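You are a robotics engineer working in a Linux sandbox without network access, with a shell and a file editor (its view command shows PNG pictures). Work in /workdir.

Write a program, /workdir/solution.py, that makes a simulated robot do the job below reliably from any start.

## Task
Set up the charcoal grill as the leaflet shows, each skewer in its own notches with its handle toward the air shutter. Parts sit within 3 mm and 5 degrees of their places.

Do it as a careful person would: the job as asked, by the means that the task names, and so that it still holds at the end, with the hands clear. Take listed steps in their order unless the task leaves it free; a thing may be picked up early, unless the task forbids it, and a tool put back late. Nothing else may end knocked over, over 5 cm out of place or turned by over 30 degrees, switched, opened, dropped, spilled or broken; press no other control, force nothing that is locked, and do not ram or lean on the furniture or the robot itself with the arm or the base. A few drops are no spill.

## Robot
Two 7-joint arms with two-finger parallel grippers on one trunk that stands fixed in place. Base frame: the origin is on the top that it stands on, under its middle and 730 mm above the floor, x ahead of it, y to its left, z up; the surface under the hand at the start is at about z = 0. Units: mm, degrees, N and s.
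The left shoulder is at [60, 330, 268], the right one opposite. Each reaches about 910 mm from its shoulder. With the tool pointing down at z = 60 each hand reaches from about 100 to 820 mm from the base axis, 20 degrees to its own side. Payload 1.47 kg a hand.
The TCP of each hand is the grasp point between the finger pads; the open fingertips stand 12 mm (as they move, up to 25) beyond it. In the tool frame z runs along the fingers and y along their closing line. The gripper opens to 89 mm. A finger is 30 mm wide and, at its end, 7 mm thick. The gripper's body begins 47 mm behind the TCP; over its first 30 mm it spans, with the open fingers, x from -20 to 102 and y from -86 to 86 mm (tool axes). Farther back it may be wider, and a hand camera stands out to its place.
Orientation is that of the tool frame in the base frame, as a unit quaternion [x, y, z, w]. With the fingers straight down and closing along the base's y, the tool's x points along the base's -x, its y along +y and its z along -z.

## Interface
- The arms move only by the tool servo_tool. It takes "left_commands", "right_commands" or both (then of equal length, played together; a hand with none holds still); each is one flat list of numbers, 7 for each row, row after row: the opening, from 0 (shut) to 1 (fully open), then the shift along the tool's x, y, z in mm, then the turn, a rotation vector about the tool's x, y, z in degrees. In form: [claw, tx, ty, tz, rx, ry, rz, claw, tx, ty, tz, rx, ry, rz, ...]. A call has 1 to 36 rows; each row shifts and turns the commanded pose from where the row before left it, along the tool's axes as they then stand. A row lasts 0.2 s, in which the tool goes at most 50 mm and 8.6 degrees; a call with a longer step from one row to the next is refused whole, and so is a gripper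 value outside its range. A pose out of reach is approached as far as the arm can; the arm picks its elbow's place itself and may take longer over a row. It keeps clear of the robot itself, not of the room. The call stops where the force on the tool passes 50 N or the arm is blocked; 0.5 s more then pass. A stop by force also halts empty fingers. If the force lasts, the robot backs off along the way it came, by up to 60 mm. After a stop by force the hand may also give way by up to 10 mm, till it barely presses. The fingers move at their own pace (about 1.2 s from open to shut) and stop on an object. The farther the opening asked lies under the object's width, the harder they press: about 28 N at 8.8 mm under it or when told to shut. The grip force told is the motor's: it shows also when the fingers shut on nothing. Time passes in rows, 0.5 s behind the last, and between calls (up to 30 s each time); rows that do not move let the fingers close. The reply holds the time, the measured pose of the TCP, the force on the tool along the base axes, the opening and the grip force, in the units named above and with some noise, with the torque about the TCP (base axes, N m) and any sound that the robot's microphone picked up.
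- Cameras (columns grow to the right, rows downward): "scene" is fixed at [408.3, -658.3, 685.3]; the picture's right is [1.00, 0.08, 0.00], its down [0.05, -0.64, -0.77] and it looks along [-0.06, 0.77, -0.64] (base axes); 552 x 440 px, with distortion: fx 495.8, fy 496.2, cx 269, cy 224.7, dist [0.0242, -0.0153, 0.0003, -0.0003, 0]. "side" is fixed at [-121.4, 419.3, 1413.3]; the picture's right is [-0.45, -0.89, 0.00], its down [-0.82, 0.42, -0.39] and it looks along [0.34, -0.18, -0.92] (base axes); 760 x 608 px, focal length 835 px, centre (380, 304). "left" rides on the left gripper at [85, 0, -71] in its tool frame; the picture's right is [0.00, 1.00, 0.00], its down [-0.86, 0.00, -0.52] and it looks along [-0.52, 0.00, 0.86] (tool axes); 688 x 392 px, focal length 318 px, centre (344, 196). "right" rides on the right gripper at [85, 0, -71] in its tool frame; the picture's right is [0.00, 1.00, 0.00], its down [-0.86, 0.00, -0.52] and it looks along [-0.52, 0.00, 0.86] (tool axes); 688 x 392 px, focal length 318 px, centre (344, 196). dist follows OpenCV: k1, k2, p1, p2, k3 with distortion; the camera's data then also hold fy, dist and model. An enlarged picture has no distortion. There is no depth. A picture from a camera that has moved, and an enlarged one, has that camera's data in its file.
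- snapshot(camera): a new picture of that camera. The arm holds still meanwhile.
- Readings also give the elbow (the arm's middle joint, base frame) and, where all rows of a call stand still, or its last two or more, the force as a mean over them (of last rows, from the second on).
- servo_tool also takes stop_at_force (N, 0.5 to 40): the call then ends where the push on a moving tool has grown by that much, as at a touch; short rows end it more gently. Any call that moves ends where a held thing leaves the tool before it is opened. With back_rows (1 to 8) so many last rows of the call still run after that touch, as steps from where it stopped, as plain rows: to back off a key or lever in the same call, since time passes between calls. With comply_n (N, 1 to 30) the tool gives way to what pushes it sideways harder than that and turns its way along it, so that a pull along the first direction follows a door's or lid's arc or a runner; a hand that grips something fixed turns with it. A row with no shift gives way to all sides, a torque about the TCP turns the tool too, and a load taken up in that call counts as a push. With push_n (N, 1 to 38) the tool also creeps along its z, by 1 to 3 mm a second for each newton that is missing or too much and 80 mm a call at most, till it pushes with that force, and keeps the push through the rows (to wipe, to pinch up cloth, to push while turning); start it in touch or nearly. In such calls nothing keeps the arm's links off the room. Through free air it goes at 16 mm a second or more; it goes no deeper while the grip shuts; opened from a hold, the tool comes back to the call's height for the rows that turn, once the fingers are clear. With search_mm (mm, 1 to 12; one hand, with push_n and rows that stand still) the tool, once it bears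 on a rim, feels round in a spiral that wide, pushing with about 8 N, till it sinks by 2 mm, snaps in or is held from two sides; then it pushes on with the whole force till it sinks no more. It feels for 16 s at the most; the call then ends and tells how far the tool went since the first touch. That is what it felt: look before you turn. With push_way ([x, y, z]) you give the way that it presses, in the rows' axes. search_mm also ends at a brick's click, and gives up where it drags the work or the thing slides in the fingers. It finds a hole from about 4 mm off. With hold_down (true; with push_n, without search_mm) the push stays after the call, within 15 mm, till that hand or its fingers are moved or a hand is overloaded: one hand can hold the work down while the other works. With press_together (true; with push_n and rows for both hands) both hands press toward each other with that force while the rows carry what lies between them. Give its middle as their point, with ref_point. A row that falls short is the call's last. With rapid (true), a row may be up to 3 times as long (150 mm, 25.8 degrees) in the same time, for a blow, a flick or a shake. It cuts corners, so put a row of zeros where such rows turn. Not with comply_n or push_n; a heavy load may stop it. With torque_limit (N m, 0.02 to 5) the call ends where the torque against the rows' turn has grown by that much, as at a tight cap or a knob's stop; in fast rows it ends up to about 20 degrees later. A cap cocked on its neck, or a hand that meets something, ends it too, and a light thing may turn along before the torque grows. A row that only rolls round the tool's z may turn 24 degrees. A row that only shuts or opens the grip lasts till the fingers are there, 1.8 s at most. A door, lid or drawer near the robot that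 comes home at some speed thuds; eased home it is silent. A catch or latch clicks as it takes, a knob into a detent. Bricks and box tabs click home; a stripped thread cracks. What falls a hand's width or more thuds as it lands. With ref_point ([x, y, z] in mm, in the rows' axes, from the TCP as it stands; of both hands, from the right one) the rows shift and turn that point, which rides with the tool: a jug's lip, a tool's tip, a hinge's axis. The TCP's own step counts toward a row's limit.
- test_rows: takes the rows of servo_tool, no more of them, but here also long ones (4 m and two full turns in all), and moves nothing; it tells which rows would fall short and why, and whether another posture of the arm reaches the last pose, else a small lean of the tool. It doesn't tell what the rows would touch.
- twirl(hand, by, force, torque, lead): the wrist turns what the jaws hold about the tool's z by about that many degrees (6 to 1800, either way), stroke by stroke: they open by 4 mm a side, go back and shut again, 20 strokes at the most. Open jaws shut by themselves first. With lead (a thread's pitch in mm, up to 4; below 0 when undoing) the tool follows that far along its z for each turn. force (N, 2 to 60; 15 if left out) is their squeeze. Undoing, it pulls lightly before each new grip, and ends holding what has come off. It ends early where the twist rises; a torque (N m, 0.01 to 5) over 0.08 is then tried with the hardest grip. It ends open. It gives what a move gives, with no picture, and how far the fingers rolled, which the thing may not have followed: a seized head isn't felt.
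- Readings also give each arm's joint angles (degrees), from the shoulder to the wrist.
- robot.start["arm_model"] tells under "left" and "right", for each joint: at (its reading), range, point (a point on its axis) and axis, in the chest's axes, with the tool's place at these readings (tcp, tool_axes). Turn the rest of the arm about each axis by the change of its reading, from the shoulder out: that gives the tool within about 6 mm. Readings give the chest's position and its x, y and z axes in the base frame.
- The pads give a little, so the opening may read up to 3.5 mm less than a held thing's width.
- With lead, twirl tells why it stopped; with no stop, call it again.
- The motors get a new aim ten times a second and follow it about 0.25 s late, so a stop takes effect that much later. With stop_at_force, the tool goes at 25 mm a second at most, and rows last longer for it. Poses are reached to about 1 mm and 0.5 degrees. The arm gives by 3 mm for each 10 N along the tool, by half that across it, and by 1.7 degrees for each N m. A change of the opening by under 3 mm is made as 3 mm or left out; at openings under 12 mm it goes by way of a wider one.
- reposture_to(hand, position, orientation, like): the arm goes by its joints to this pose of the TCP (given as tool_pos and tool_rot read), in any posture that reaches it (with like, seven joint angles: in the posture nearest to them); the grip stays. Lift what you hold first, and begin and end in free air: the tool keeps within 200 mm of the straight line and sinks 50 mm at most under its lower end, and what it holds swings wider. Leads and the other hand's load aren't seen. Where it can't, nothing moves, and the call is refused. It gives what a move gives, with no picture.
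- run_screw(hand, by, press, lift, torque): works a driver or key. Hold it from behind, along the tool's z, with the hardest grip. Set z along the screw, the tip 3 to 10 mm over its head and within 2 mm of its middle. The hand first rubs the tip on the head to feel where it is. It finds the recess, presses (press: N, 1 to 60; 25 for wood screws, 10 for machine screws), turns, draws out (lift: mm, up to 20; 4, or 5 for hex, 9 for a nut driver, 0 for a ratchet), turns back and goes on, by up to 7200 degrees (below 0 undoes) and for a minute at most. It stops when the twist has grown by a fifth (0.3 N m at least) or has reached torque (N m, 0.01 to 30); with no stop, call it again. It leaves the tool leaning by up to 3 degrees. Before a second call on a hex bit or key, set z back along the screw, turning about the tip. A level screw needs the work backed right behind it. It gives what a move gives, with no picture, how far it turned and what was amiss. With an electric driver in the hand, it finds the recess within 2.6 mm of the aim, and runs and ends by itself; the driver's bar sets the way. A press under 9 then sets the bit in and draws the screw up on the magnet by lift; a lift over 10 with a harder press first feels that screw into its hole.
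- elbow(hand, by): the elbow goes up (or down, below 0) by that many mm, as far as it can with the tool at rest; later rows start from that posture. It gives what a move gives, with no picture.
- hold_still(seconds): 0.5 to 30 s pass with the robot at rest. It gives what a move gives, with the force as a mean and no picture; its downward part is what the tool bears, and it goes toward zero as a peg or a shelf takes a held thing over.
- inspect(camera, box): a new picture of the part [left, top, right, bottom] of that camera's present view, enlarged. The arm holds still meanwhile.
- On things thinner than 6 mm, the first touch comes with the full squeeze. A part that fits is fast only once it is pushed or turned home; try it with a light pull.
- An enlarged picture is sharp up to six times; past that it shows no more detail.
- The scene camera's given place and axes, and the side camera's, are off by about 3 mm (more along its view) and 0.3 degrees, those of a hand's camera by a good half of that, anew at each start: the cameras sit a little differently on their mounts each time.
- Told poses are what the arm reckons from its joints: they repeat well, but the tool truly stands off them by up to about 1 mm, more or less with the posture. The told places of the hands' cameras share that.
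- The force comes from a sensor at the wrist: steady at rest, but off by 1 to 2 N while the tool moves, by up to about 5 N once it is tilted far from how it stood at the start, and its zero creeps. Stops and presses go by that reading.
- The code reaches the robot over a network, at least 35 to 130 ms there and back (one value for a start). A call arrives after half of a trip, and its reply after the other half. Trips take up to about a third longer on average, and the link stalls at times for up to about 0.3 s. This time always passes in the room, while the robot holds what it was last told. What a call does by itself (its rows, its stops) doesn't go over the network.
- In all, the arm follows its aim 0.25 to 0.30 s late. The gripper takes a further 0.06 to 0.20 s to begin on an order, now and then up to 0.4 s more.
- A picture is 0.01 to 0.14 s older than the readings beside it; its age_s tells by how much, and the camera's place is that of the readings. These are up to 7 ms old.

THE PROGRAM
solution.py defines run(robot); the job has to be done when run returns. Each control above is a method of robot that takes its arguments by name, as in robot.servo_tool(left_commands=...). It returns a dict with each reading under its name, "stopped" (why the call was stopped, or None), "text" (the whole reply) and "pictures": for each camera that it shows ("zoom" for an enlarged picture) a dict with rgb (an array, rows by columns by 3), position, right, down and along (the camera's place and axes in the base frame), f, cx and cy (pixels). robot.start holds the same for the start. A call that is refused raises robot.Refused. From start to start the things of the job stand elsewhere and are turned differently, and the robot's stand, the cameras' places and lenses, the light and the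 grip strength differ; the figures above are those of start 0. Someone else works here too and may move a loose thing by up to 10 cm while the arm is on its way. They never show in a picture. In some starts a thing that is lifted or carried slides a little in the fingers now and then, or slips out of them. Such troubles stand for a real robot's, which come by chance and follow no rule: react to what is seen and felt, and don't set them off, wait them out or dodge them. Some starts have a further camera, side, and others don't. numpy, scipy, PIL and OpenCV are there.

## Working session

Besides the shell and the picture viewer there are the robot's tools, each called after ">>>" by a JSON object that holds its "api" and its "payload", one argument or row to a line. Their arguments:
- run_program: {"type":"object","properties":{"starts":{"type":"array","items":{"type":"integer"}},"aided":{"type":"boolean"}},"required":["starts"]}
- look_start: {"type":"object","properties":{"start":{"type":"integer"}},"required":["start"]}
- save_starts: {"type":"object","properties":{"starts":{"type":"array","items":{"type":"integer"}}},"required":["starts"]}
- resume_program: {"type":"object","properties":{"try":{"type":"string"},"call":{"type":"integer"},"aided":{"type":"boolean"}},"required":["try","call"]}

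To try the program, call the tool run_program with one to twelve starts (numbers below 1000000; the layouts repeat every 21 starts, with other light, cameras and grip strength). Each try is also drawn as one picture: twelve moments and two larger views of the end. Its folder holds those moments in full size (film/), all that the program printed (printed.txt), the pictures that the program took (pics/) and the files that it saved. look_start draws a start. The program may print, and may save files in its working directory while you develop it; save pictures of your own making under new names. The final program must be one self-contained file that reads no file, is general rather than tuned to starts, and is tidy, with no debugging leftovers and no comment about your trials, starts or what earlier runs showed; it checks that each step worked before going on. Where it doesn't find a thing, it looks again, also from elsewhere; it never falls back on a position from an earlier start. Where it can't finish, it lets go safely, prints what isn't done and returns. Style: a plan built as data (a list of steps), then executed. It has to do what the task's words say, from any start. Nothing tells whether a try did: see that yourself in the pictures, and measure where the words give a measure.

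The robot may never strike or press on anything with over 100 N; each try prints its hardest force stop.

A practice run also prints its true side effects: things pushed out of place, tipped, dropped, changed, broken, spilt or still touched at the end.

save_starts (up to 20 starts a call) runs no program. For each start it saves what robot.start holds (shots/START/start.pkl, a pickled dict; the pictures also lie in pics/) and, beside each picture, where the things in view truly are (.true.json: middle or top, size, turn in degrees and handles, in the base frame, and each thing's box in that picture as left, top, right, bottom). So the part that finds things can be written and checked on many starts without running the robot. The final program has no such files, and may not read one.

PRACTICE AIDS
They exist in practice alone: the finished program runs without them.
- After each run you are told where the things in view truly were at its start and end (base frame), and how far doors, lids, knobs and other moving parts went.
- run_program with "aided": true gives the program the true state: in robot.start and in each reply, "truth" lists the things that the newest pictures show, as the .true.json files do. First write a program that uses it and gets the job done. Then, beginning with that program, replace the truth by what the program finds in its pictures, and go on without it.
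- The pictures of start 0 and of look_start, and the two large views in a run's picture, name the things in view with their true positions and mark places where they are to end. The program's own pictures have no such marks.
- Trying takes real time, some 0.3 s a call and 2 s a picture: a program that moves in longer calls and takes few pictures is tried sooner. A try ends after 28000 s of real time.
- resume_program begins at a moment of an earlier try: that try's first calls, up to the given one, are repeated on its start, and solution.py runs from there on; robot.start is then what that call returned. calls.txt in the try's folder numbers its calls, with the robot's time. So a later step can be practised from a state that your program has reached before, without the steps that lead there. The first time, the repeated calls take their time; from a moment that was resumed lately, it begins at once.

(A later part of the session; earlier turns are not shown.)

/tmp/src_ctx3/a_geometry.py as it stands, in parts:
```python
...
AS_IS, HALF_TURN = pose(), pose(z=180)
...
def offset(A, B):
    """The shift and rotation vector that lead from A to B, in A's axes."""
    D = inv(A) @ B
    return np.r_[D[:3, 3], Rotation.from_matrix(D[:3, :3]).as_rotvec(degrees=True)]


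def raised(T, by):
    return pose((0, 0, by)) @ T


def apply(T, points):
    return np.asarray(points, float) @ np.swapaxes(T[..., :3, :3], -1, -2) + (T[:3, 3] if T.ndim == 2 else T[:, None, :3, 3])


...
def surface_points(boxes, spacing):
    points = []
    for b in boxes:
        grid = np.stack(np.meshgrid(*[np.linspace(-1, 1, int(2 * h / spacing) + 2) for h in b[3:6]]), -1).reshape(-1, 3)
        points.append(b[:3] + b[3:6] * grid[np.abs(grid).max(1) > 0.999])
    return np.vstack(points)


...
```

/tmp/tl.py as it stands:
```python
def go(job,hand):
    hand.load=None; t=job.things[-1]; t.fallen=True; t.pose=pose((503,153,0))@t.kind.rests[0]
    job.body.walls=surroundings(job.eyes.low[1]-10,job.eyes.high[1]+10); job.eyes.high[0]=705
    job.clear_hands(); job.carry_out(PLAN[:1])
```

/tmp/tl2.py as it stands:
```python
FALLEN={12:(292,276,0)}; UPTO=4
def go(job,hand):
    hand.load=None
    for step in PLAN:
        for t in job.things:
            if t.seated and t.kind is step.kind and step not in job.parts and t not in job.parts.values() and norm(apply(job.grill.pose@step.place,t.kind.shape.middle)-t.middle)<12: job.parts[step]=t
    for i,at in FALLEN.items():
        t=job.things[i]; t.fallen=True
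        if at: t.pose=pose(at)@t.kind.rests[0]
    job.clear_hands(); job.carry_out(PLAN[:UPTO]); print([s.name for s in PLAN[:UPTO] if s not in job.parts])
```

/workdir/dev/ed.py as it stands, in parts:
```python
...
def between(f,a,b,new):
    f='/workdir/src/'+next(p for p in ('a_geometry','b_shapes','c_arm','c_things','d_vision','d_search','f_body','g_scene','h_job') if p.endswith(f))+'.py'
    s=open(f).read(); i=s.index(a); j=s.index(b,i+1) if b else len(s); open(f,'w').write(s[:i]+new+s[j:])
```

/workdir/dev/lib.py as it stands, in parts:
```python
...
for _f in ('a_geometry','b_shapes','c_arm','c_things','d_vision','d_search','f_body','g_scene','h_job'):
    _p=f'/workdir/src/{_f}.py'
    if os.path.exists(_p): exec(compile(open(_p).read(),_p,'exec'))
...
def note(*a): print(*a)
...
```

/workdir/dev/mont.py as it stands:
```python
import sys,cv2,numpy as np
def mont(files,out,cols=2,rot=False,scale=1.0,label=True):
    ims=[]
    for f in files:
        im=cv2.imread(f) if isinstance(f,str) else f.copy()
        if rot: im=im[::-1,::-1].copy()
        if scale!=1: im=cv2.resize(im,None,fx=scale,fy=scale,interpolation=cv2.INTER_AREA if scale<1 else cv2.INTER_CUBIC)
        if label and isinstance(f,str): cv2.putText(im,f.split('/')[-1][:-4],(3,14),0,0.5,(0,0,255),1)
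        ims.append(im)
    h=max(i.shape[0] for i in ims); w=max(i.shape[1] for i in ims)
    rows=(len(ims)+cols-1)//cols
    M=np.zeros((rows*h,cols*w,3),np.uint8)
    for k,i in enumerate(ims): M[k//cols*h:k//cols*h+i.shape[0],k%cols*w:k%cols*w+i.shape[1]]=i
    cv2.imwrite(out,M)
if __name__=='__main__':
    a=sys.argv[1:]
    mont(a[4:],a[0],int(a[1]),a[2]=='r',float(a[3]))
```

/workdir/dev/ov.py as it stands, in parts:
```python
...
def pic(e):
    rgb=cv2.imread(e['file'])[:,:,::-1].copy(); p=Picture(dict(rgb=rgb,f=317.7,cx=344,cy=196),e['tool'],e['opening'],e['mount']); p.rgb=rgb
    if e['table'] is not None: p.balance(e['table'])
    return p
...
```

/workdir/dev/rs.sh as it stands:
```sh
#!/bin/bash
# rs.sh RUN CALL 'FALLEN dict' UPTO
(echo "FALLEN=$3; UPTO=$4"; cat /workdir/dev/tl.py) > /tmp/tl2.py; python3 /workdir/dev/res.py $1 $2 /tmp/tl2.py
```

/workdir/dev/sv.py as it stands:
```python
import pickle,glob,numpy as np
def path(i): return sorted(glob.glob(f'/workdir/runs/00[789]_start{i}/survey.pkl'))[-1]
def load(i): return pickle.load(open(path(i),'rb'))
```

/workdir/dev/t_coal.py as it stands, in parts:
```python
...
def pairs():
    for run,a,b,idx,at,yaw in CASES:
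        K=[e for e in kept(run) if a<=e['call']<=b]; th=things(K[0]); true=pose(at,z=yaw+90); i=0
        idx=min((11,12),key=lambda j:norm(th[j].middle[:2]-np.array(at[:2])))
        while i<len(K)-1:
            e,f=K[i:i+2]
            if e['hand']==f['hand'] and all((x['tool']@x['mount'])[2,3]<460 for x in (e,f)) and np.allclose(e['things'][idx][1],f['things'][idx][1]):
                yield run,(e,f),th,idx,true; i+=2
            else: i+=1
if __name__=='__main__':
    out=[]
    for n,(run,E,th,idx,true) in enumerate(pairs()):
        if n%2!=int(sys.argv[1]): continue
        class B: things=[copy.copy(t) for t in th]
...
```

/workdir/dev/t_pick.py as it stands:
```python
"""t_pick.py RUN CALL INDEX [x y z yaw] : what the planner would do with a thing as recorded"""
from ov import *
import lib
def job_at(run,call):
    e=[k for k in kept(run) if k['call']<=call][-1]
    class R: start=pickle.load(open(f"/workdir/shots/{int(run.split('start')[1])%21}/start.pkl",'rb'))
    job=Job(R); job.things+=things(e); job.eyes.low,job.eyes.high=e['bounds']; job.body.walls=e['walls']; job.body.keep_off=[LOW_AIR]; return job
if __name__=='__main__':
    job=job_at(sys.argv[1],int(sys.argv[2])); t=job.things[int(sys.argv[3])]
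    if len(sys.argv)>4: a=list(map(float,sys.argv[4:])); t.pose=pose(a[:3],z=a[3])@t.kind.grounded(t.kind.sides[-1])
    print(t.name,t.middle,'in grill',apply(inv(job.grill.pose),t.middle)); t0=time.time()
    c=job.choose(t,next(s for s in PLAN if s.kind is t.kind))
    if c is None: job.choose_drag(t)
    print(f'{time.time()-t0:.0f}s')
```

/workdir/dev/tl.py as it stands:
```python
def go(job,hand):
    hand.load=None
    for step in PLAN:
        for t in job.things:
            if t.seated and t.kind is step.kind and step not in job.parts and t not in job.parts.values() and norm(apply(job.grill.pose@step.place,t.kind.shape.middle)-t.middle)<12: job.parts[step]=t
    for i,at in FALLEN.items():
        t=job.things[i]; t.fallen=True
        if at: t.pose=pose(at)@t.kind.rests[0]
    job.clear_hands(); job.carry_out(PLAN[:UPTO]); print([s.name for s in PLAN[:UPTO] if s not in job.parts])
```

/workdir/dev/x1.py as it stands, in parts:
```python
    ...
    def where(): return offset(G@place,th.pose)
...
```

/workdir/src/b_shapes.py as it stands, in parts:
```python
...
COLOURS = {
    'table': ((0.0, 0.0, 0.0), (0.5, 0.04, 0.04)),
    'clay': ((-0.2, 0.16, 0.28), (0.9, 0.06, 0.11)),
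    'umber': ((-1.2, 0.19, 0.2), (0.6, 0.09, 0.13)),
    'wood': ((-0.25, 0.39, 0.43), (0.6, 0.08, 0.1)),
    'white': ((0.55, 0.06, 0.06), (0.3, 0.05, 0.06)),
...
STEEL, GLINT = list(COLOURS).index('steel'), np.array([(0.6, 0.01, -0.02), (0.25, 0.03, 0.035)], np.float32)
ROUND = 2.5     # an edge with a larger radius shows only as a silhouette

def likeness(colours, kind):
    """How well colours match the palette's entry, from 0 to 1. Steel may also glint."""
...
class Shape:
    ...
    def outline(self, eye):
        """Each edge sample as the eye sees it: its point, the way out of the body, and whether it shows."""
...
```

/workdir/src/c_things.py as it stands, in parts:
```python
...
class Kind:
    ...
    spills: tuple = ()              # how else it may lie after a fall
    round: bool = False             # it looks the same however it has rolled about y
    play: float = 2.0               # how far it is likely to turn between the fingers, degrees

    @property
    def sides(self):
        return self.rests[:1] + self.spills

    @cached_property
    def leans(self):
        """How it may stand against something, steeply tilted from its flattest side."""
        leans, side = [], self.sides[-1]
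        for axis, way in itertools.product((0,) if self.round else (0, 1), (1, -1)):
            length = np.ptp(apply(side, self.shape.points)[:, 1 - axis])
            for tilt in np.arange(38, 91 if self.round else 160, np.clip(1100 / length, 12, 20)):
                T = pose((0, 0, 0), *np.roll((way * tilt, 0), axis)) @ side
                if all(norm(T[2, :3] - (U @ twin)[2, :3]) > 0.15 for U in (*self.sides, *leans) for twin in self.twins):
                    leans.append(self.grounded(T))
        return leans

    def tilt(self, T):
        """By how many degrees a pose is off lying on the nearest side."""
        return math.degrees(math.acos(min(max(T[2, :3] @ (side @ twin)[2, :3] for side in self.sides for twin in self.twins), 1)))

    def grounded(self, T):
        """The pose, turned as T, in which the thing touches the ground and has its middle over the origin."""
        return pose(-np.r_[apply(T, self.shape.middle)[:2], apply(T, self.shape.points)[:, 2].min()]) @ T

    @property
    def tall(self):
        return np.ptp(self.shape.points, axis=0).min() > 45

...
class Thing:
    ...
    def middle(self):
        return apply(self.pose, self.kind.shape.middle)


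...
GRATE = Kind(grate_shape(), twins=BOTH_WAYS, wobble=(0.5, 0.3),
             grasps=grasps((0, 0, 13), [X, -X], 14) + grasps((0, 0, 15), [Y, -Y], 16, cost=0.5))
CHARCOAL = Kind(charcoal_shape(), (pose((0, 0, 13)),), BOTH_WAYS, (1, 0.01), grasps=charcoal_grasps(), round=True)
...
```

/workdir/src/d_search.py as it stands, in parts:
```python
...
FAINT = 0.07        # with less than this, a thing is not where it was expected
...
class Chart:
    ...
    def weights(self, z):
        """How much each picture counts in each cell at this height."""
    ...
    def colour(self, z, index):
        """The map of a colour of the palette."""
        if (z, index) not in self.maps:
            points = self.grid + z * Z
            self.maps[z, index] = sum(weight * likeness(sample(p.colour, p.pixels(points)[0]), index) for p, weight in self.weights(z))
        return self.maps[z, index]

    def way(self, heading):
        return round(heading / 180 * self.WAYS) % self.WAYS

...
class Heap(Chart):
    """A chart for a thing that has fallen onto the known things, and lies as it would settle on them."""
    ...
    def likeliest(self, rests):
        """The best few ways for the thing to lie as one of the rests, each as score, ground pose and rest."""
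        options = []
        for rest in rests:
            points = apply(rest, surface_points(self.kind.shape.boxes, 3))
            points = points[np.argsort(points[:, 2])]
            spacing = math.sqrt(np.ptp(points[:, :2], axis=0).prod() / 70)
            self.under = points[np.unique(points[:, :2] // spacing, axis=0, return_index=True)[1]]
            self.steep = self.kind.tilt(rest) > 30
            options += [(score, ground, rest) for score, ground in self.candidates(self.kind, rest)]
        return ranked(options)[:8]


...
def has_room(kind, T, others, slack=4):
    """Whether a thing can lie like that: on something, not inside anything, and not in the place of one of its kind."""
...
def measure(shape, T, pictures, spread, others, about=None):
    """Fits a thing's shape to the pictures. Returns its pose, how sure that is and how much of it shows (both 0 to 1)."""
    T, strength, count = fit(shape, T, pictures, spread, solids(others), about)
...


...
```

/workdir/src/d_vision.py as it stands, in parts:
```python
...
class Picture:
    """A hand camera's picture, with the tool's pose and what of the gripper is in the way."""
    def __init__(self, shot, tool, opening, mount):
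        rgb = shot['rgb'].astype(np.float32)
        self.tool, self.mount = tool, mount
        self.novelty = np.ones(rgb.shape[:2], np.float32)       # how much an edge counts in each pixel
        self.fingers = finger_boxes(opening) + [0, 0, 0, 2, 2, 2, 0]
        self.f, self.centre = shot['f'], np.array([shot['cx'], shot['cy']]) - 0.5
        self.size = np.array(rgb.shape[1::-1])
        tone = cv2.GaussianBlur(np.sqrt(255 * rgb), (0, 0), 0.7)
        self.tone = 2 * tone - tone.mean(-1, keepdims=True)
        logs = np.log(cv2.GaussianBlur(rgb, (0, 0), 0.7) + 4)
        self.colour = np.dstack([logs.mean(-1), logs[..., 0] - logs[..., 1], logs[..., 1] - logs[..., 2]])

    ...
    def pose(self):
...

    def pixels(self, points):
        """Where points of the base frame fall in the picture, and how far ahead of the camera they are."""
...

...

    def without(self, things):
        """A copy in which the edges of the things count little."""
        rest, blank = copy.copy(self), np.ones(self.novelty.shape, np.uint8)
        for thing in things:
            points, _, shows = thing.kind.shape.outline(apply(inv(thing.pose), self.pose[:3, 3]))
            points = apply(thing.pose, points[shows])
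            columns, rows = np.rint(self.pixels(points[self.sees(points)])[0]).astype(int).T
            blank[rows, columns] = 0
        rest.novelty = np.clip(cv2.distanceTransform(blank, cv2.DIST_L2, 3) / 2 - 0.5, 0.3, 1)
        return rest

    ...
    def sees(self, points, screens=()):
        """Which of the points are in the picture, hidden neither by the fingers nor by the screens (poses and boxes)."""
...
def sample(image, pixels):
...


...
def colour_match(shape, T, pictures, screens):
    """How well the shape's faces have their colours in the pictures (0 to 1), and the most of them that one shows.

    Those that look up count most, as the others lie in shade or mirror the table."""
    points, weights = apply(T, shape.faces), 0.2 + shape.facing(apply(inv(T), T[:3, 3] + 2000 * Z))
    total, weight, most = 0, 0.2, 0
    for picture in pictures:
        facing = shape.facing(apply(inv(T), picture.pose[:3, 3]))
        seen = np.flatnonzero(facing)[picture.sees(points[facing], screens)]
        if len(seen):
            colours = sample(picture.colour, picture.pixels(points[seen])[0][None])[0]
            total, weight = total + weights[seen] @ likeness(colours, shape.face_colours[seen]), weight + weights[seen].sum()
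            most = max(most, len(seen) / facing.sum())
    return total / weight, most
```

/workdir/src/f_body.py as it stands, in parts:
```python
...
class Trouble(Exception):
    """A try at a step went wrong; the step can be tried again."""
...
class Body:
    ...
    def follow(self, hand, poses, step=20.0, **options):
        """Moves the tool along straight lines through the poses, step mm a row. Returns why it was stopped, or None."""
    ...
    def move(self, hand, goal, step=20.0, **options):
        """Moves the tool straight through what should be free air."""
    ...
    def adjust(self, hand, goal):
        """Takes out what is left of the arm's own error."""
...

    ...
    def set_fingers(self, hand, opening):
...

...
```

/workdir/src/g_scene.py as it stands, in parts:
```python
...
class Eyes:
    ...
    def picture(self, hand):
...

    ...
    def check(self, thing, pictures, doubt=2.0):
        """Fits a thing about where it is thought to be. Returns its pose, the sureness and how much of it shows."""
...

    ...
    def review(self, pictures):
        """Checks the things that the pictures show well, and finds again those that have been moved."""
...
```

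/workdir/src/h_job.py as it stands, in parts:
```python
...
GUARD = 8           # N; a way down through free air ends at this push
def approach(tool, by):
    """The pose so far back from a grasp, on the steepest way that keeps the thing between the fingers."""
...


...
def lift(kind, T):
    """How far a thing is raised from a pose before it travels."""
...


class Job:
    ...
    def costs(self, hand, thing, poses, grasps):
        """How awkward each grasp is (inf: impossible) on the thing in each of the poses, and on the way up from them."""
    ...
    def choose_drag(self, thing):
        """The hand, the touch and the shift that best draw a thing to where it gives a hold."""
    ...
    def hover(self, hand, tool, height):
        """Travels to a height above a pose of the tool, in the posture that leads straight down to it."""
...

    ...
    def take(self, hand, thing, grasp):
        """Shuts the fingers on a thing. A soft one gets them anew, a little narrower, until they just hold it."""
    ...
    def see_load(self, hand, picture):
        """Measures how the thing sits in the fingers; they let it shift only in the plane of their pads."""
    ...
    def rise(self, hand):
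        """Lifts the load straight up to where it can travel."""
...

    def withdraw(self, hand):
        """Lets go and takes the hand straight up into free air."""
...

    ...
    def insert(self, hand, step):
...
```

```bash
cd /workdir; cat > /tmp/q6.py <<'E'
import sys; sys.path.insert(0,'/workdir/dev')
from t_coal import *
ims=[]
P=[x for x in pairs() if norm(x[1][0]['things'][x[3]][1][:2,3]-x[4][:2,3])<75]
for run,E,th,idx,true in [P[i] for i in (1,7,20,34,40,51)]:
    p=pic(E[0]); x,y=p.pixels(true[:3,3][None])[0][0].astype(int)
    L=p.colour[...,0]; band=cv2.GaussianBlur(L,(0,0),.8)-cv2.GaussianBlur(L,(0,0),2.2)
    rough=cv2.medianBlur(np.abs(band).astype(np.float32),5)
    coal=likeness(p.colour,list(COLOURS).index('coal'))
    for im in ((255*(p.rgb[:,:,::-1]/255.)**.6),np.dstack([coal*255]*3),np.dstack([coal/(1+(rough/.05)**2)*255]*3)):
        im=cv2.copyMakeBorder(im.astype(np.uint8),200,200,200,200,0)[y+120:y+280,x+70:x+330]; ims.append(im)
mont(ims,'v/a.png',6)
E
dev/py /tmp/q6.py
```

```text
(no output)
```

View /workdir/v/a.png

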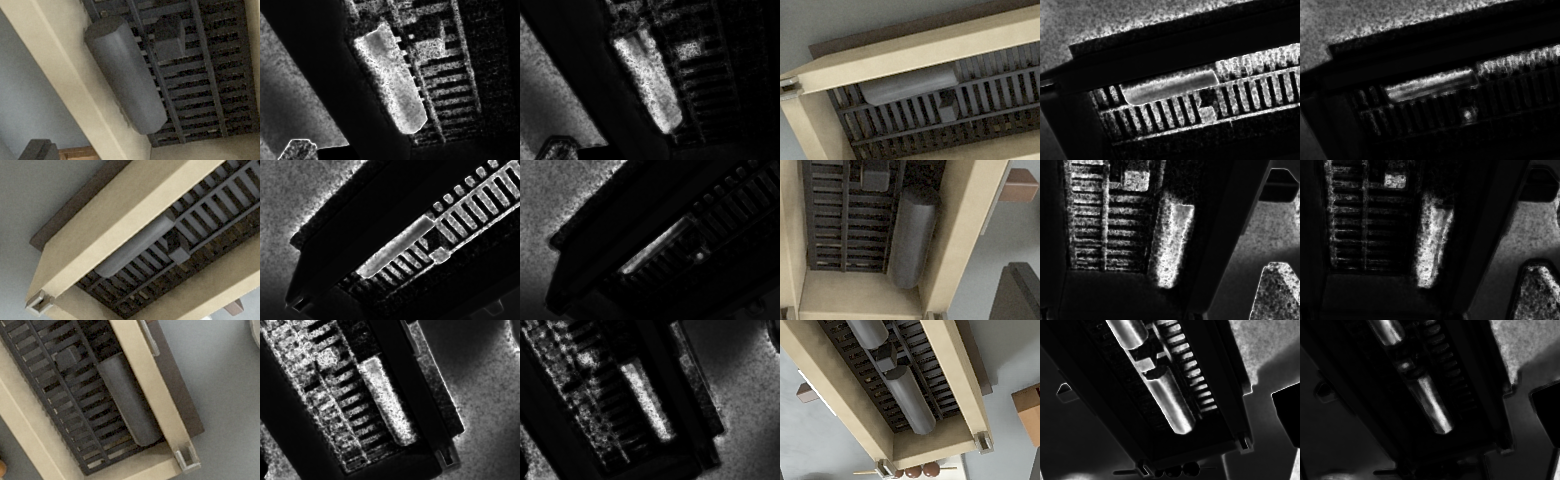

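```bash
cd /workdir; cp -r src /tmp/src_ctx4; cat > /tmp/var.py <<'E'
import os
V=os.environ.get('V','')
import lib
_without=Picture.without
def without(self,things):
    things=[t for t in things if not('g' in V and t.kind is GRATE)]
    r=_without(self,things)
    if 'f' in V: r.novelty=np.maximum(r.novelty,.55)
    if 's' in V and not hasattr(self,'sm'):
        L=self.colour[...,0]; band=cv2.GaussianBlur(L,(0,0),.8)-cv2.GaussianBlur(L,(0,0),2.2)
        rough=cv2.medianBlur(np.abs(band).astype(np.float32),5)
        rough=cv2.erode(rough,np.ones((3,3)))
        r.colour=self.colour.copy(); r.colour[...,2]=np.hypot(r.colour[...,2],rough*float(os.environ.get('K',2.5))); r.sm=1
    return r
Picture.without=without
E
sed -i "s#^if __name__=='__main__':#if os.environ.get('V'): exec(open('/tmp/var.py').read())\nif __name__=='__main__':#" dev/t_coal.py
cat > dev/cs.sh <<'E'
#!/bin/bash
cd /workdir; dev/py dev/t_coal.py 0 $1 > /tmp/c0.txt & dev/py dev/t_coal.py 1 $1 > /tmp/c1.txt; wait; sort -k1,1 -k2,2n /tmp/c0.txt /tmp/c1.txt | sed 's/_start/_/' > /tmp/c_$1.txt
python3 - $1 <<'P'
import sys,numpy as np
L=[l.split() for l in open(f'/tmp/c_{sys.argv[1]}.txt')]; N=np.array([[float(l[3]),float(l[4])] for l in L if l[2]=='near']); F=np.array([float(l[4]) for l in L if l[2]=='far' and l[0]!='034_22'])
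print(sys.argv[1],'found',(N[:,0]>0).sum(),'wins',(N[:,0]>N[:,1]).sum(),'sure',(N[:,0]>.14).sum(),'of',len(N),'true',np.percentile(N[N[:,0]>0,0],(10,50,90)).round(3),'near bad',np.sort(N[:,1])[::-1][[0,1,2,5,25]],'far bad',np.sort(F)[::-1][[0,1,2,5,25]])
P
E
for v in g f s gs fs; do V=$v dev/cs.sh $v; done
```

```text
g found 35 wins 34 sure 31 of 55 true [0.141 0.193 0.256] near bad [0.186 0.153 0.149 0.14  0.122] far bad [0.23  0.206 0.202 0.154 0.08 ]
f found 27 wins 26 sure 15 of 55 true [0.11  0.145 0.212] near bad [0.146 0.125 0.124 0.112 0.09 ] far bad [0.185 0.16  0.134 0.111 0.081]
s found 15 wins 15 sure 2 of 55 true [0.04  0.068 0.142] near bad [0.069 0.063 0.061 0.052 0.039] far bad [0.12  0.093 0.071 0.065 0.049]
gs found 35 wins 35 sure 3 of 55 true [0.079 0.105 0.127] near bad [0.072 0.071 0.069 0.064 0.054] far bad [0.137 0.134 0.123 0.075 0.057]
Still running in the background as job /tmp/bash_jobs.1000/cfce1de6f5c5 (pid 10006).
```

```bash
cat /tmp/bash_jobs.1000/cfce1de6f5c5/stdout; cat /tmp/bash_jobs.1000/cfce1de6f5c5/rc; cd /workdir; grep far /tmp/c_g.txt | sort -k5 -r | head -6; grep far /tmp/c_gs.txt | sort -k5 -r | head -6; grep near /tmp/c_gs.txt | awk '{print $1,$2,$4,$5}' | paste - - - - - -
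```

```text
g found 35 wins 34 sure 31 of 55 true [0.141 0.193 0.256] near bad [0.186 0.153 0.149 0.14  0.122] far bad [0.23  0.206 0.202 0.154 0.08 ]
f found 27 wins 26 sure 15 of 55 true [0.11  0.145 0.212] near bad [0.146 0.125 0.124 0.112 0.09 ] far bad [0.185 0.16  0.134 0.111 0.081]
s found 15 wins 15 sure 2 of 55 true [0.04  0.068 0.142] near bad [0.069 0.063 0.061 0.052 0.039] far bad [0.12  0.093 0.071 0.065 0.049]
gs found 35 wins 35 sure 3 of 55 true [0.079 0.105 0.127] near bad [0.072 0.071 0.069 0.064 0.054] far bad [0.137 0.134 0.123 0.075 0.057]
fs found 18 wins 18 sure 2 of 55 true [0.063 0.084 0.133] near bad [0.069 0.055 0.054 0.053 0.043] far bad [0.137 0.127 0.074 0.068 0.053]
0
035_25 533 far  0.000 0.230 1s
035_25 527 far  0.000 0.206 2s
035_24 459 far  0.175 0.202 2s
035_25 539 far  0.000 0.198 2s
035_25 521 far  0.000 0.193 2s
035_25 515 far  0.000 0.154 2s
035_25 533 far  0.000 0.137 2s
035_25 539 far  0.000 0.134 2s
035_25 527 far  0.000 0.123 2s
035_25 521 far  0.000 0.107 2s
035_25 515 far  0.000 0.083 2s
035_24 768 far  0.000 0.075 2s
034_22 383 0.174 0.015	034_22 487 0.000 0.046	034_22 493 0.079 0.066	034_22 500 0.143 0.072	035_23 384 0.105 0.069	035_23 391 0.000 0.053
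035_23 397 0.000 0.017	035_23 462 0.000 0.040	035_23 468 0.000 0.058	035_23 474 0.000 0.056	035_23 487 0.000 0.053	035_23 493 0.094 0.041
035_23 575 0.109 0.054	035_23 588 0.113 0.062	035_23 669 0.131 0.059	035_23 676 0.000 0.050	035_23 688 0.107 0.057	035_23 768 0.081 0.055
035_23 782 0.122 0.059	035_23 788 0.000 0.046	035_23 800 0.089 0.054	035_23 866 0.116 0.063	035_23 872 0.000 0.051	035_23 884 0.079 0.052
035_23 964 0.000 0.021	035_23 976 0.110 0.064	035_23 1051 0.000 0.026	035_23 1057 0.095 0.055	035_23 1071 0.106 0.054	035_23 1166 0.112 0.053
035_23 1179 0.105 0.053	035_23 1246 0.079 0.057	035_24 365 0.100 0.064	035_24 372 0.000 0.054	035_24 378 0.105 0.045	035_24 384 0.116 0.050
035_24 465 0.105 0.060	035_24 471 0.084 0.050	035_24 477 0.120 0.054	035_24 575 0.000 0.050	035_24 593 0.093 0.071	035_24 689 0.105 0.051
035_24 702 0.104 0.062	035_24 806 0.079 0.043	035_24 819 0.000 0.060	035_24 908 0.085 0.059	035_24 920 0.111 0.049	035_24 999 0.080 0.043
035_24 1012 0.000 0.057	035_25 400 0.205 0.069	036_23 398 0.000 0.022	036_23 404 0.099 0.048	036_23 410 0.000 0.041	036_23 536 0.000 0.037
036_23 601 0.000 0.015					
```

```bash
cd /workdir; sed -i "s/        idx=min((11,12),key=lambda j:norm(th\[j\].middle\[:2\]-np.array(at\[:2\])))/        idx=min((j for j in (11,12) if not th[j].seated),key=lambda j:th[j].middle[2]<1 and 0 or norm(th[j].middle[:2]-np.array(at[:2])))/" dev/t_coal.py; cat > /tmp/q7.py <<'E'
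import sys; sys.path.insert(0,'/workdir/dev')
from t_coal import *
want={('035_start23',c) for c in (462,468,474,487,676,788,872)}|{('035_start24',c) for c in (372,575,819,1012)}|{('034_start22',487)}
ims=[]
for run,E,th,idx,true in pairs():
    if (run,E[0]['call']) not in want: continue
    others=[t for i,t in enumerate(th) if i!=idx]; ps=[pic(e) for e in E]; pw=[p.without(others) for p in ps]
    c=E[0]['things'][idx][1][:2,3]; low,high=c-86,c+86
    heap=Heap(pw,low,high,others,CHARCOAL); C=heap.likeliest(CHARCOAL.sides)
    def e(T): o=offset(true,T); o=o if abs(o[5])<90 else offset(true,T@HALF_TURN); return o[[0,1,2,3,5]].round().astype(int).tolist()
    best=min(C,key=lambda x:norm(np.array(e(x[1]@x[2]))*[1,.3,1,.3,.3]))
    print(run[:3],E[0]['call'],'true',np.round(measure(CHARCOAL.shape,true,pw,(1,1,1,1,.01,1),others)[1:],2),has_room(CHARCOAL,true,others,8),'top',round(float(C[0][0]),3),'best',round(float(best[0]),3),e(best[1]@best[2]))
    for p in ps:
        x,y=p.pixels(true[:3,3][None])[0][0].astype(int)
        ims.append(cv2.copyMakeBorder((255*(p.rgb[:,:,::-1]/255.)**.6).astype(np.uint8),200,200,200,200,0)[y+130:y+270,x+100:x+300])
mont(ims,'v/a.png',8)
E
V=gs dev/py /tmp/q7.py
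```

```text
035 462 true [0.1 1. ] True top 0.151 best 0.151 [-2, -5, 6, 0, -2]
035 468 true [0.09 1.  ] True top 0.195 best 0.171 [-10, 14, 20, -11, -2]
035 474 true [0.06 1.  ] True top 0.18 best 0.18 [-2, 3, 6, 0, -2]
035 487 true [0.09 1.  ] True top 0.166 best 0.166 [-2, 2, 6, 0, -2]
035 676 true [0.08 1.  ] True top 0.185 best 0.185 [-3, -1, 6, 0, -2]
035 788 true [0.08 1.  ] True top 0.203 best 0.203 [-2, 2, 6, 0, -2]
035 872 true [0.07 1.  ] True top 0.187 best 0.187 [-3, -2, 6, 0, -2]
035 372 true [0.11 1.  ] True top 0.183 best 0.183 [5, -4, 4, 0, -3]
035 575 true [0.11 1.  ] True top 0.162 best 0.162 [4, -2, 4, 0, 3]
035 819 true [0.1 1. ] True top 0.238 best 0.238 [3, 1, 4, 0, 3]
035 1012 true [0.1 1. ] True top 0.215 best 0.178 [3, -29, 4, 0, 3]
034 487 true [0.12 1.  ] True top 0.215 best 0.215 [6, 0, 6, 0, -4]
```

View /workdir/v/a.png

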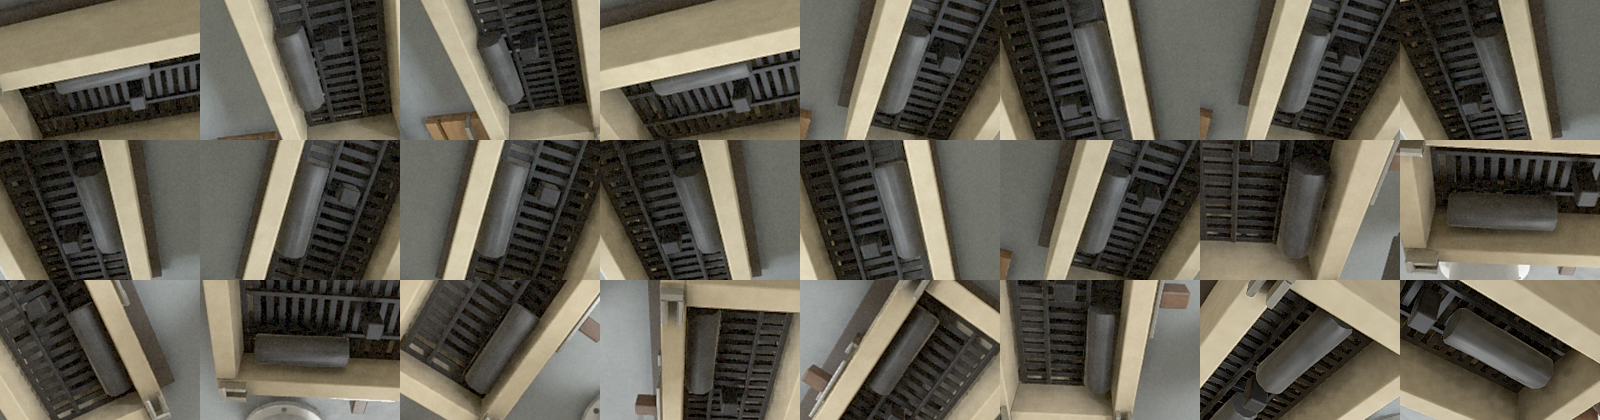

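```bash
cd /workdir; cat > /tmp/e10.py <<'E'
import sys; sys.path.insert(0,'/workdir/dev'); from ed import *
sub('shapes',"ROUND = 2.5 ","COAL = list(COLOURS).index('coal')\nROUND = 2.5 ")
sub('vision','''    def without(self, things):
        """A copy in which the edges of the things count little."""
        rest, blank = copy.copy(self), np.ones(self.novelty.shape, np.uint8)
        for thing in things:
''','''    @cached_property
    def smoothness(self):
        """For each pixel, how free of fine patterns the picture is there, from 0 to 1."""
        fine, coarse = (cv2.GaussianBlur(self.colour[..., 0], (0, 0), width) for width in (0.8, 2.2))
        return 1 / (1 + (cv2.erode(cv2.medianBlur(np.abs(fine - coarse), 5), np.ones((EROD, EROD))) / KK) ** PW)

    def shows(self, points, kinds):
        """How well the points have the palette's colours. Coal is told from the grate by being smooth."""
        pixels = self.pixels(points)[0]
        return likeness(sample(self.colour, pixels), kinds) * np.where(kinds == COAL, sample(self.smoothness, pixels), 1)

    def without(self, things):
        """A copy in which the edges of the things count little."""
        rest, blank = copy.copy(self), np.ones(self.novelty.shape, np.uint8)
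        for thing in things:
''')
sub('vision','''            colours = sample(picture.colour, picture.pixels(points[seen])[0][None])[0]
            total, weight = total + weights[seen] @ likeness(colours, shape.face_colours[seen]), weight + weights[seen].sum()
''','''            total += weights[seen] @ picture.shows(points[None, seen], shape.face_colours[seen])[0]
            weight += weights[seen].sum()
''')
sub('search','''            points = self.grid + z * Z
            self.maps[z, index] = sum(weight * likeness(sample(p.colour, p.pixels(points)[0]), index) for p, weight in self.weights(z))
''','''            self.maps[z, index] = sum(weight * picture.shows(self.grid + z * Z, index) for picture, weight in self.weights(z))
''')
sub('search','''            points = apply(rest, surface_points(self.kind.shape.boxes, 3))
            points = points[np.argsort(points[:, 2])]
''','''            points = apply(rest, surface_points(self.kind.shape.cores, 3))
            points = points[np.argsort(points[:, 2])] - points[:, 2].min() * Z
''')
E
python3 /tmp/e10.py; cat > /tmp/var.py <<'E'
import os,lib
V=os.environ.get('V','')
lib.EROD,lib.KK,lib.PW=eval(os.environ.get('P','3,.05,2'))
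_without=Picture.without
def without(self,things):
    return _without(self,[t for t in things if not('g' in V and t.kind is GRATE)])
Picture.without=without
E
sed -i 's/        if n%2!=int(sys.argv\[1\]): continue/        if n%2!=int(sys.argv[1]) or norm(E[0]["things"][idx][1][:2,3]-true[:2,3])>75 and n%4>1: continue/' dev/t_coal.py
V=g P=3,.05,2 dev/cs.sh g1; V=g P=3,.05,4 dev/cs.sh g2; V=n P=3,.05,4 dev/cs.sh n2;  V=g P=3,.035,4 dev/cs.sh g3
```

```text
g1 found 51 wins 51 sure 39 of 59 true [0.127 0.171 0.245] near bad [0.159 0.156 0.133 0.121 0.085] far bad [0.111 0.111 0.107 0.086 0.053]
g2 found 51 wins 51 sure 43 of 59 true [0.134 0.177 0.255] near bad [0.164 0.139 0.126 0.117 0.088] far bad [0.116 0.114 0.106 0.088 0.055]
n2 found 33 wins 33 sure 13 of 59 true [0.079 0.127 0.259] near bad [0.139 0.115 0.107 0.086 0.06 ] far bad [0.079 0.075 0.071 0.068 0.053]
g3 found 51 wins 51 sure 37 of 59 true [0.125 0.164 0.243] near bad [0.129 0.117 0.116 0.109 0.082] far bad [0.105 0.086 0.084 0.082 0.053]
```

```bash
cd /workdir; cat > /tmp/e11.py <<'E'
import sys; sys.path.insert(0,'/workdir/dev'); from ed import *
sub('vision',"np.ones((EROD, EROD))) / KK) ** PW)","None) / 0.04) ** 4)")
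sub('vision','''        """A copy in which the edges of the things count little."""
        rest, blank = copy.copy(self), np.ones(self.novelty.shape, np.uint8)
        for thing in things:
            points, _, shows = thing.kind.shape.outline(apply(inv(thing.pose), self.pose[:3, 3]))
            points = apply(thing.pose, points[shows])
            columns, rows = np.rint(self.pixels(points[self.sees(points)])[0]).astype(int).T
            blank[rows, columns] = 0
''','''        """A copy in which the edges of the things count little, but for the grill's grate, whose ribs other things lie along."""
        rest, blank = copy.copy(self), np.ones(self.novelty.shape, np.uint8)
        for thing in things:
            if not (thing.kind is GRATE and thing.seated):
                points, _, shows = thing.kind.shape.outline(apply(inv(thing.pose), self.pose[:3, 3]))
                points = apply(thing.pose, points[shows])
                columns, rows = np.rint(self.pixels(points[self.sees(points)])[0]).astype(int).T
                blank[rows, columns] = 0
''')
E
python3 /tmp/e11.py; dev/cs.sh z; cat dev/t_find.py; cat dev/t_hand.py
```

```text
z found 51 wins 51 sure 40 of 59 true [0.129 0.17  0.248] near bad [0.15  0.133 0.121 0.114 0.086] far bad [0.091 0.091 0.09  0.083 0.053]
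from lib import *
import lib
mounts=pickle.load(open('dev/mounts.pkl','rb'))
def tp(t):
    n=t['name']; c=t['centre']; B=pose(c,z=t['yaw']); G=pose([*c[:2],0],z=t['yaw'])
    if 'grill' in n: return G@pose([0,4,0])
    if 'leaflet' in n: return G@pose([0,-96.5,5],x=60)
    if n in('rail holder','shutter stand','skewer plate'): return G
    if 'grate' in n: return B@pose([0,0,-16])
    if 'rail' in n: return B@pose([0,0,-12])
    if 'shutter' in n: return pose(c,x=73,z=t['yaw'])@pose([0,11.5,-46])
    if 'charc' in n: return B@pose(z=90)
    return B@pose([0,14,0])
ORDER=[('clay table grill',GRILL),('leaflet',LEAFLET),('rail holder',HOLDER),('shutter stand',STAND),('skewer plate',PLATE),('iron fire grate',GRATE),('pepper skewer',PEPPER),('chicken skewer',CHICKEN),('meatball skewer',MEATBALL),('notched rail',RAIL),('notched rail',RAIL),('charcoal stick',CHARCOAL),('charcoal stick',CHARCOAL),('air shutter',SHUTTER)]
def err(K,T,ts):
    e=[offset(tp(t)@S,T) for t in ts for S in (K.twins if 'skewer' not in t['name'][5:] else (AS_IS,pose([0,-28,0],z=180)))]; e=min(e,key=lambda o:norm(o[:3])+abs(o[5])+abs(o[4])); return norm(e[:3]),max(abs(e[5]),abs(e[4]))
def test(i,ps,tru):
    t0=time.time(); known=[]; out=[]; items=[]
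    ends=table_ends(ps)
    for k,(n,K) in enumerate(ORDER):
        lib.DEBUG=[0]
        s,T=(find(K,ps,(20,ends[0]+20),(705,ends[1]-20),known,known if K.grasps else ())+[(0,None)])[0]
        if T is None: out.append(f'{n[:7]} NONE!!'); continue
        e=err(K,T,tru[n]); bad=e[0]>6 or e[1]>4
        alt=[a*c/(c+15)*b**.5 for a,c,b,_,F in lib.DEBUG[1:] if not any(norm(offset(T@S,F)[:3])<12 and norm(offset(T@S,F)[3:])<15 for S in K.twins)]
        out.append(f'{n[:4]} {100*s:.0f}/{100*max(alt+[0]):.0f}'+(f' BAD({e[0]:.0f},{e[1]:.0f})' if bad else f'~{e[0]:.0f}' if e[0]>2.5 else ''))
        known.append(Thing(n,K,T)); items.append((K.shape,T))
    print(i,f'{time.time()-t0:.0f}s',*ends,' '.join(out),flush=True)
    mont([overlay(p,items) for p in ps],f'v/f{i}.png',2)
if __name__=='__main__':
  for i in map(int,sys.argv[1:]):
    d=sv.load(i); ps=pictures(d,mounts[i],('overview',))
    tru=dict(d['truth']); tru['clay table grill']=[t for p in ps for t in p.truth if 'grill' in t['name']][:1]
    test(i,ps,tru)
"""in-hand fits of recorded runs: the near fit against the best wide one"""
from ov import *
for run in sys.argv[1:]:
    for e in kept(run):
        if e['load'] is None: continue
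        th=things(e); t=th[e['load']]; oth=[o for o in th if o is not t]; p=pic(e)
        w=min(t.kind.grasps,key=lambda g:norm(offset(t.pose@g.tool,e['tool']))).width
        pads=e['tool']@pose((fingertip(w)-8)*Z)
        def fitted(x,z,shift,turn):
            return measure(t.kind.shape,pads@pose((x,0,z))@inv(pads)@t.pose,[p],(shift,.3,shift,.3,turn,.3),oth,pads)
        T,s,_=fitted(0,0,1.5,t.kind.play); U,r,_=max((fitted(x,z,5,7.5) for x in (0,13,-13) for z in (0,13)),key=lambda f:f[1])
        d=offset(pads,U@inv(T)@pads)
        if r>1.12*s or s<.08: print(run[4:],e['call'],t.name[:7],f'{s:.2f} {r:.2f} {r/s:.2f}',d[[0,2,4]].round(1),flush=True)
```

```bash
cd /workdir; ls dev/*.pkl | head; (dev/py dev/t_find.py 0 2 4 6 8 10 12 14 16 18 20 > /tmp/f0.txt 2>&1 &) ; dev/py dev/t_find.py 1 3 5 7 9 11 13 15 17 19 > /tmp/f1.txt 2>&1; sleep 45; cat /tmp/f0.txt /tmp/f1.txt | sed -E 's/clay.*notc [^ ]* notc [^ ]* //' ; grep -c -E "BAD|NONE" /tmp/f0.txt /tmp/f1.txt
```

```text
dev/grillpar.pkl
dev/known.pkl
dev/mounts.pkl
0 38s -512.0 788.0 char 32/14 char 14/9 BAD(11,3) air  29/12
2 37s -412.0 888.0 char 24/24 char 24/8 air  23/12
4 36s -412.0 888.0 char 36/32 char 32/14 air  25/14~3
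6 38s -412.0 888.0 BAD(39,0) char 32/7~3 char 13/7 BAD(2,7) air  31/12
8 39s -460.0 840.0 char 33/23 char 23/8 air  29/14
10 34s -412.0 888.0 char 40/28 char 28/9 air  24/11~3
12 36s -512.0 788.0 char 34/31~3 char 31/8~3 air  31/15~3
14 35s -412.0 888.0 char 41/28 char 28/17 air  28/11
16 35s -812.0 488.0 char 24/12 char 12/5 BAD(6,8) air  27/12
18 35s -408.0 888.0 char 30/25~3 char 25/7 air  33/12~3
20 33s -508.0 784.0 char 31/28~3 char 28/10~3 air  32/14~3
1 36s -408.0 884.0 char 27/21 char 21/9 air  21/12~5
3 37s -412.0 888.0 char 29/27 char 27/6 air  41/10
5 38s -412.0 888.0 char 36/13 char 13/5 BAD(13,2) air  20/10
7 38s -460.0 836.0 char 31/26~3 char 26/11 air  26/17
9 36s -512.0 788.0 char 31/27 char 27/8 air  34/9
11 36s -412.0 888.0 char 27/25 char 25/9 air  40/14
13 35s -412.0 884.0 char 39/24 char 23/5 air  22/10
15 34s -512.0 788.0 char 43/26 char 26/6 air  34/10
17 35s -512.0 788.0 clay 28/16 leaf 39/8 rail 33/13 shut 36/11 skew 40/10 iron 36/24 pepp 38/22 chic 31/21 meat 29/16 notc 23/23 BAD(18,0) notc 23/23~5 char 31/9 char 11/8 BAD(13,2) air  26/11
19 36s -412.0 884.0 BAD(15,0) char 41/14 char 14/5 BAD(15,2) air  25/11
/tmp/f0.txt:4
/tmp/f1.txt:3
```

```bash
cd /workdir; sed -i "s#_p=f'/workdir/src/{_f}.py'#_p=os.environ.get('SRC','/workdir/src')+f'/{_f}.py'#" dev/lib.py; (SRC=/tmp/src_ctx4 dev/py dev/t_find.py 0 6 16 > /tmp/f0o.txt 2>&1 &) ; SRC=/tmp/src_ctx4 dev/py dev/t_find.py 5 17 19 > /tmp/f1o.txt 2>&1; sleep 8; cat /tmp/f0o.txt /tmp/f1o.txt | sed -E 's/clay.*meat [^ ]* //'; cat dev/sv.py
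```

```text
0 36s -512.0 788.0 notc 27/25 notc 25/15 char 36/35 char 35/17 air  29/12
6 34s -412.0 888.0 notc 28/22~4 notc 19/22 BAD(39,0) char 37/26~3 char 26/8 air  31/12
16 32s -812.0 488.0 notc 20/15 notc 15/9 char 32/23 char 23/7~3 air  27/12
5 36s -412.0 888.0 notc 23/23 notc 23/20 char 41/33 char 33/17 air  20/10
17 34s -512.0 788.0 notc 23/23 BAD(18,0) notc 23/23~5 char 35/29 char 29/7 air  26/11
19 33s -412.0 884.0 notc 32/25 notc 22/22 BAD(15,0) char 47/32 char 32/8 air  25/11
import pickle,glob,numpy as np
def path(i): return sorted(glob.glob(f'/workdir/runs/00[789]_start{i}/survey.pkl'))[-1]
def load(i): return pickle.load(open(path(i),'rb'))
```

```bash
cd /workdir; cat > /tmp/e12.py <<'E'
import sys; sys.path.insert(0,'/workdir/dev'); from ed import *
between('vision','''    @cached_property
    def smoothness(self):''','''        rest.novelty = np.clip(''','''    def shows(self, points, kinds):
        """How well the points have the palette's colours."""
        pixels, depth = self.pixels(points)
        return likeness(sample(self.colour, pixels), kinds) * np.where((kinds == COAL) & (depth < 450), sample(self.smoothness, pixels), 1)

    def without(self, things):
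        """A copy in which the edges of the things count little.

        A fallen stick lies along the ribs of the grate, so it is told from that by being smooth instead."""
        rest, blank = copy.copy(self), np.ones(self.novelty.shape, np.uint8)
        for thing in things:
            if thing.kind is GRATE and thing.seated:
                fine, coarse = (cv2.GaussianBlur(self.colour[..., 0], (0, 0), width) for width in (0.8, 2.2))
                rest.smoothness = 1 / (1 + (cv2.erode(cv2.medianBlur(np.abs(fine - coarse), 5), None) / 0.04) ** 4)
            else:
                points, _, shows = thing.kind.shape.outline(apply(inv(thing.pose), self.pose[:3, 3]))
                points = apply(thing.pose, points[shows])
                columns, rows = np.rint(self.pixels(points[self.sees(points)])[0]).astype(int).T
                blank[rows, columns] = 0
''')
sub('vision',"        self.novelty = np.ones(rgb.shape[:2], np.float32)       # how much an edge counts in each pixel\n","        self.novelty = self.smoothness = np.ones(rgb.shape[:2], np.float32)     # in each pixel, how much an edge and coal count\n")
E
python3 /tmp/e12.py; sed -n '/def shows/,/return rest/p' src/d_vision.py; dev/cs.sh z; grep near /tmp/c_z.txt | awk '{print $1,$2,$4,$5}' | paste - - - - - -
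```

```text
    def shows(self, points, kinds):
        """How well the points have the palette's colours."""
        pixels, depth = self.pixels(points)
        return likeness(sample(self.colour, pixels), kinds) * np.where((kinds == COAL) & (depth < 450), sample(self.smoothness, pixels), 1)

    def without(self, things):
        """A copy in which the edges of the things count little.

        A fallen stick lies along the ribs of the grate, so it is told from that by being smooth instead."""
        rest, blank = copy.copy(self), np.ones(self.novelty.shape, np.uint8)
        for thing in things:
            if thing.kind is GRATE and thing.seated:
                fine, coarse = (cv2.GaussianBlur(self.colour[..., 0], (0, 0), width) for width in (0.8, 2.2))
                rest.smoothness = 1 / (1 + (cv2.erode(cv2.medianBlur(np.abs(fine - coarse), 5), None) / 0.04) ** 4)
            else:
                points, _, shows = thing.kind.shape.outline(apply(inv(thing.pose), self.pose[:3, 3]))
                points = apply(thing.pose, points[shows])
                columns, rows = np.rint(self.pixels(points[self.sees(points)])[0]).astype(int).T
                blank[rows, columns] = 0
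        rest.novelty = np.clip(cv2.distanceTransform(blank, cv2.DIST_L2, 3) / 2 - 0.5, 0.3, 1)
        return rest
z found 51 wins 51 sure 40 of 59 true [0.129 0.17  0.248] near bad [0.15  0.133 0.121 0.114 0.086] far bad [0.091 0.091 0.09  0.083 0.053]
034_22 383 0.264 0.000	034_22 487 0.000 0.067	034_22 493 0.242 0.111	034_22 500 0.251 0.116	035_23 384 0.173 0.092	035_23 391 0.190 0.098
035_23 397 0.000 0.022	035_23 462 0.183 0.086	035_23 468 0.167 0.080	035_23 474 0.112 0.068	035_23 487 0.129 0.109	035_23 493 0.190 0.083
035_23 575 0.201 0.067	035_23 588 0.194 0.121	035_23 669 0.208 0.095	035_23 676 0.130 0.077	035_23 688 0.166 0.094	035_23 768 0.179 0.119
035_23 782 0.224 0.087	035_23 788 0.119 0.080	035_23 800 0.139 0.070	035_23 866 0.207 0.074	035_23 872 0.112 0.084	035_23 884 0.156 0.100
035_23 964 0.000 0.036	035_23 976 0.184 0.099	035_23 1051 0.167 0.062	035_23 1057 0.169 0.086	035_23 1071 0.167 0.075	035_23 1166 0.182 0.097
035_23 1179 0.203 0.092	035_23 1246 0.141 0.094	035_24 365 0.152 0.086	035_24 372 0.000 0.064	035_24 378 0.172 0.055	035_24 384 0.170 0.076
035_24 465 0.139 0.088	035_24 471 0.123 0.058	035_24 477 0.165 0.065	035_24 575 0.160 0.066	035_24 593 0.126 0.096	035_24 689 0.164 0.067
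035_24 702 0.144 0.081	035_24 806 0.132 0.054	035_24 819 0.177 0.114	035_24 908 0.000 0.069	035_24 920 0.170 0.067	035_24 999 0.142 0.055
035_24 1012 0.137 0.072	035_25 400 0.348 0.105	035_25 521 0.231 0.093	035_25 527 0.251 0.133	035_25 533 0.248 0.150	035_25 539 0.266 0.096
036_23 398 0.000 0.018	036_23 404 0.163 0.095	036_23 410 0.000 0.068	036_23 536 0.172 0.036	036_23 601 0.000 0.033	
```

```bash
cd /workdir; cat > /tmp/e13.py <<'E'
import sys; sys.path.insert(0,'/workdir/dev'); from ed import *
between('job','    def pick(self, hand, thing, grasp):','    def take(self, hand, thing, grasp):','''    def close_in(self, hand, thing, grasp):
        """Brings the fingers to just above a grasp, measuring the thing on the way. Returns the tool's pose for that grasp."""
        body, eyes, planned = self.body, self.eyes, thing.pose
        self.hover(hand, thing.pose @ grasp.tool, lift(thing.kind, thing.pose))
        eyes.review([eyes.picture(hand)])
        note('from above', offset(planned, thing.pose))  #D
        if norm(offset(planned, thing.pose)[:3]) > 6 or self.costs(hand, thing, [thing.pose], [grasp])[0, 0] == np.inf:
            raise Trouble(f'the {thing.name} or something beside it has been moved')
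        body.set_fingers(hand, grasp.opening)
        body.move(hand, approach(thing.pose @ grasp.tool, 45), 5, stop_at_force=GUARD)
        T, sureness, _ = eyes.check(thing, [eyes.picture(hand)], 1.5)
        note('before grasp', offset(thing.pose, T), sureness)  #D
        if sureness < FAINT or norm(T[:3, 3] - thing.pose[:3, 3]) > 6:
            raise Trouble(f'the {thing.name} has been moved')
        thing.pose = T
        body.adjust(hand, approach(T @ grasp.tool, 40))
        return T @ grasp.tool

    def pick(self, hand, thing, grasp):
        body, tool = self.body, self.close_in(hand, thing, grasp)
        if body.follow(hand, [tool], 4, stop_at_force=5) and hand.tool[2, 3] > tool[2, 3] + 3:
            raise Trouble(f'the fingers met something beside the {thing.name}')
        note('at grasp', offset(tool, hand.tool))  #D
        self.take(hand, thing, grasp)
        body.move(hand, raised(hand.tool, 45), 5 if grasp.shut else 8)
        self.see_load(hand, self.eyes.picture(hand))
        self.rise(hand)

    def drag(self, thing):
        """Draws a thing a little way along, with the shut fingers pressed lightly on it."""
        hand, touch, shift = self.choose_drag(thing)
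        body, tool, thing.fallen = self.body, self.close_in(hand, thing, touch), True
        if not body.follow(hand, [raised(tool, -7)], 1.5, stop_at_force=2.5):
            raise Trouble(f'the fingers missed the {thing.name}')
        note('touched', offset(tool, hand.tool), hand.force)  #D
        body.follow(hand, [pose(shift) @ hand.tool], 3, push_n=3, push_way=(-hand.tool[2, :3]).tolist())
        note('dragged', hand.tool[:3, 3] - tool[:3, 3], hand.force)  #D
        thing.pose = pose(shift) @ thing.pose
        self.withdraw(hand)

''')
E
python3 /tmp/e13.py; grep -n snapshot runs/035_start24/calls.txt | awk -F: '$1>345 && $1<380' | cut -c1-100; dev/rs.sh 035_start24 365 '{12:(300,304,0)}' 3;  cat > /tmp/q1.py <<'E'
import sys; sys.path.insert(0,'/workdir/dev')
from t_pick import *
job=job_at('035_start24',365)
for i in (11,12):
    t=job.things[i]; print(i,t.seated,t.middle.round())
E
dev/py /tmp/q1.py
```

```text
348:348 621.7 s snapshot
365:365 651.5 s snapshot
369:369 658.2 s snapshot
372:372 660.8 s snapshot
375:375 665.0 s snapshot
378:378 670.5 s snapshot
2046 lines
call 365
11 False [644. -77.  13.]
12 False [296. 304.  13.]
```

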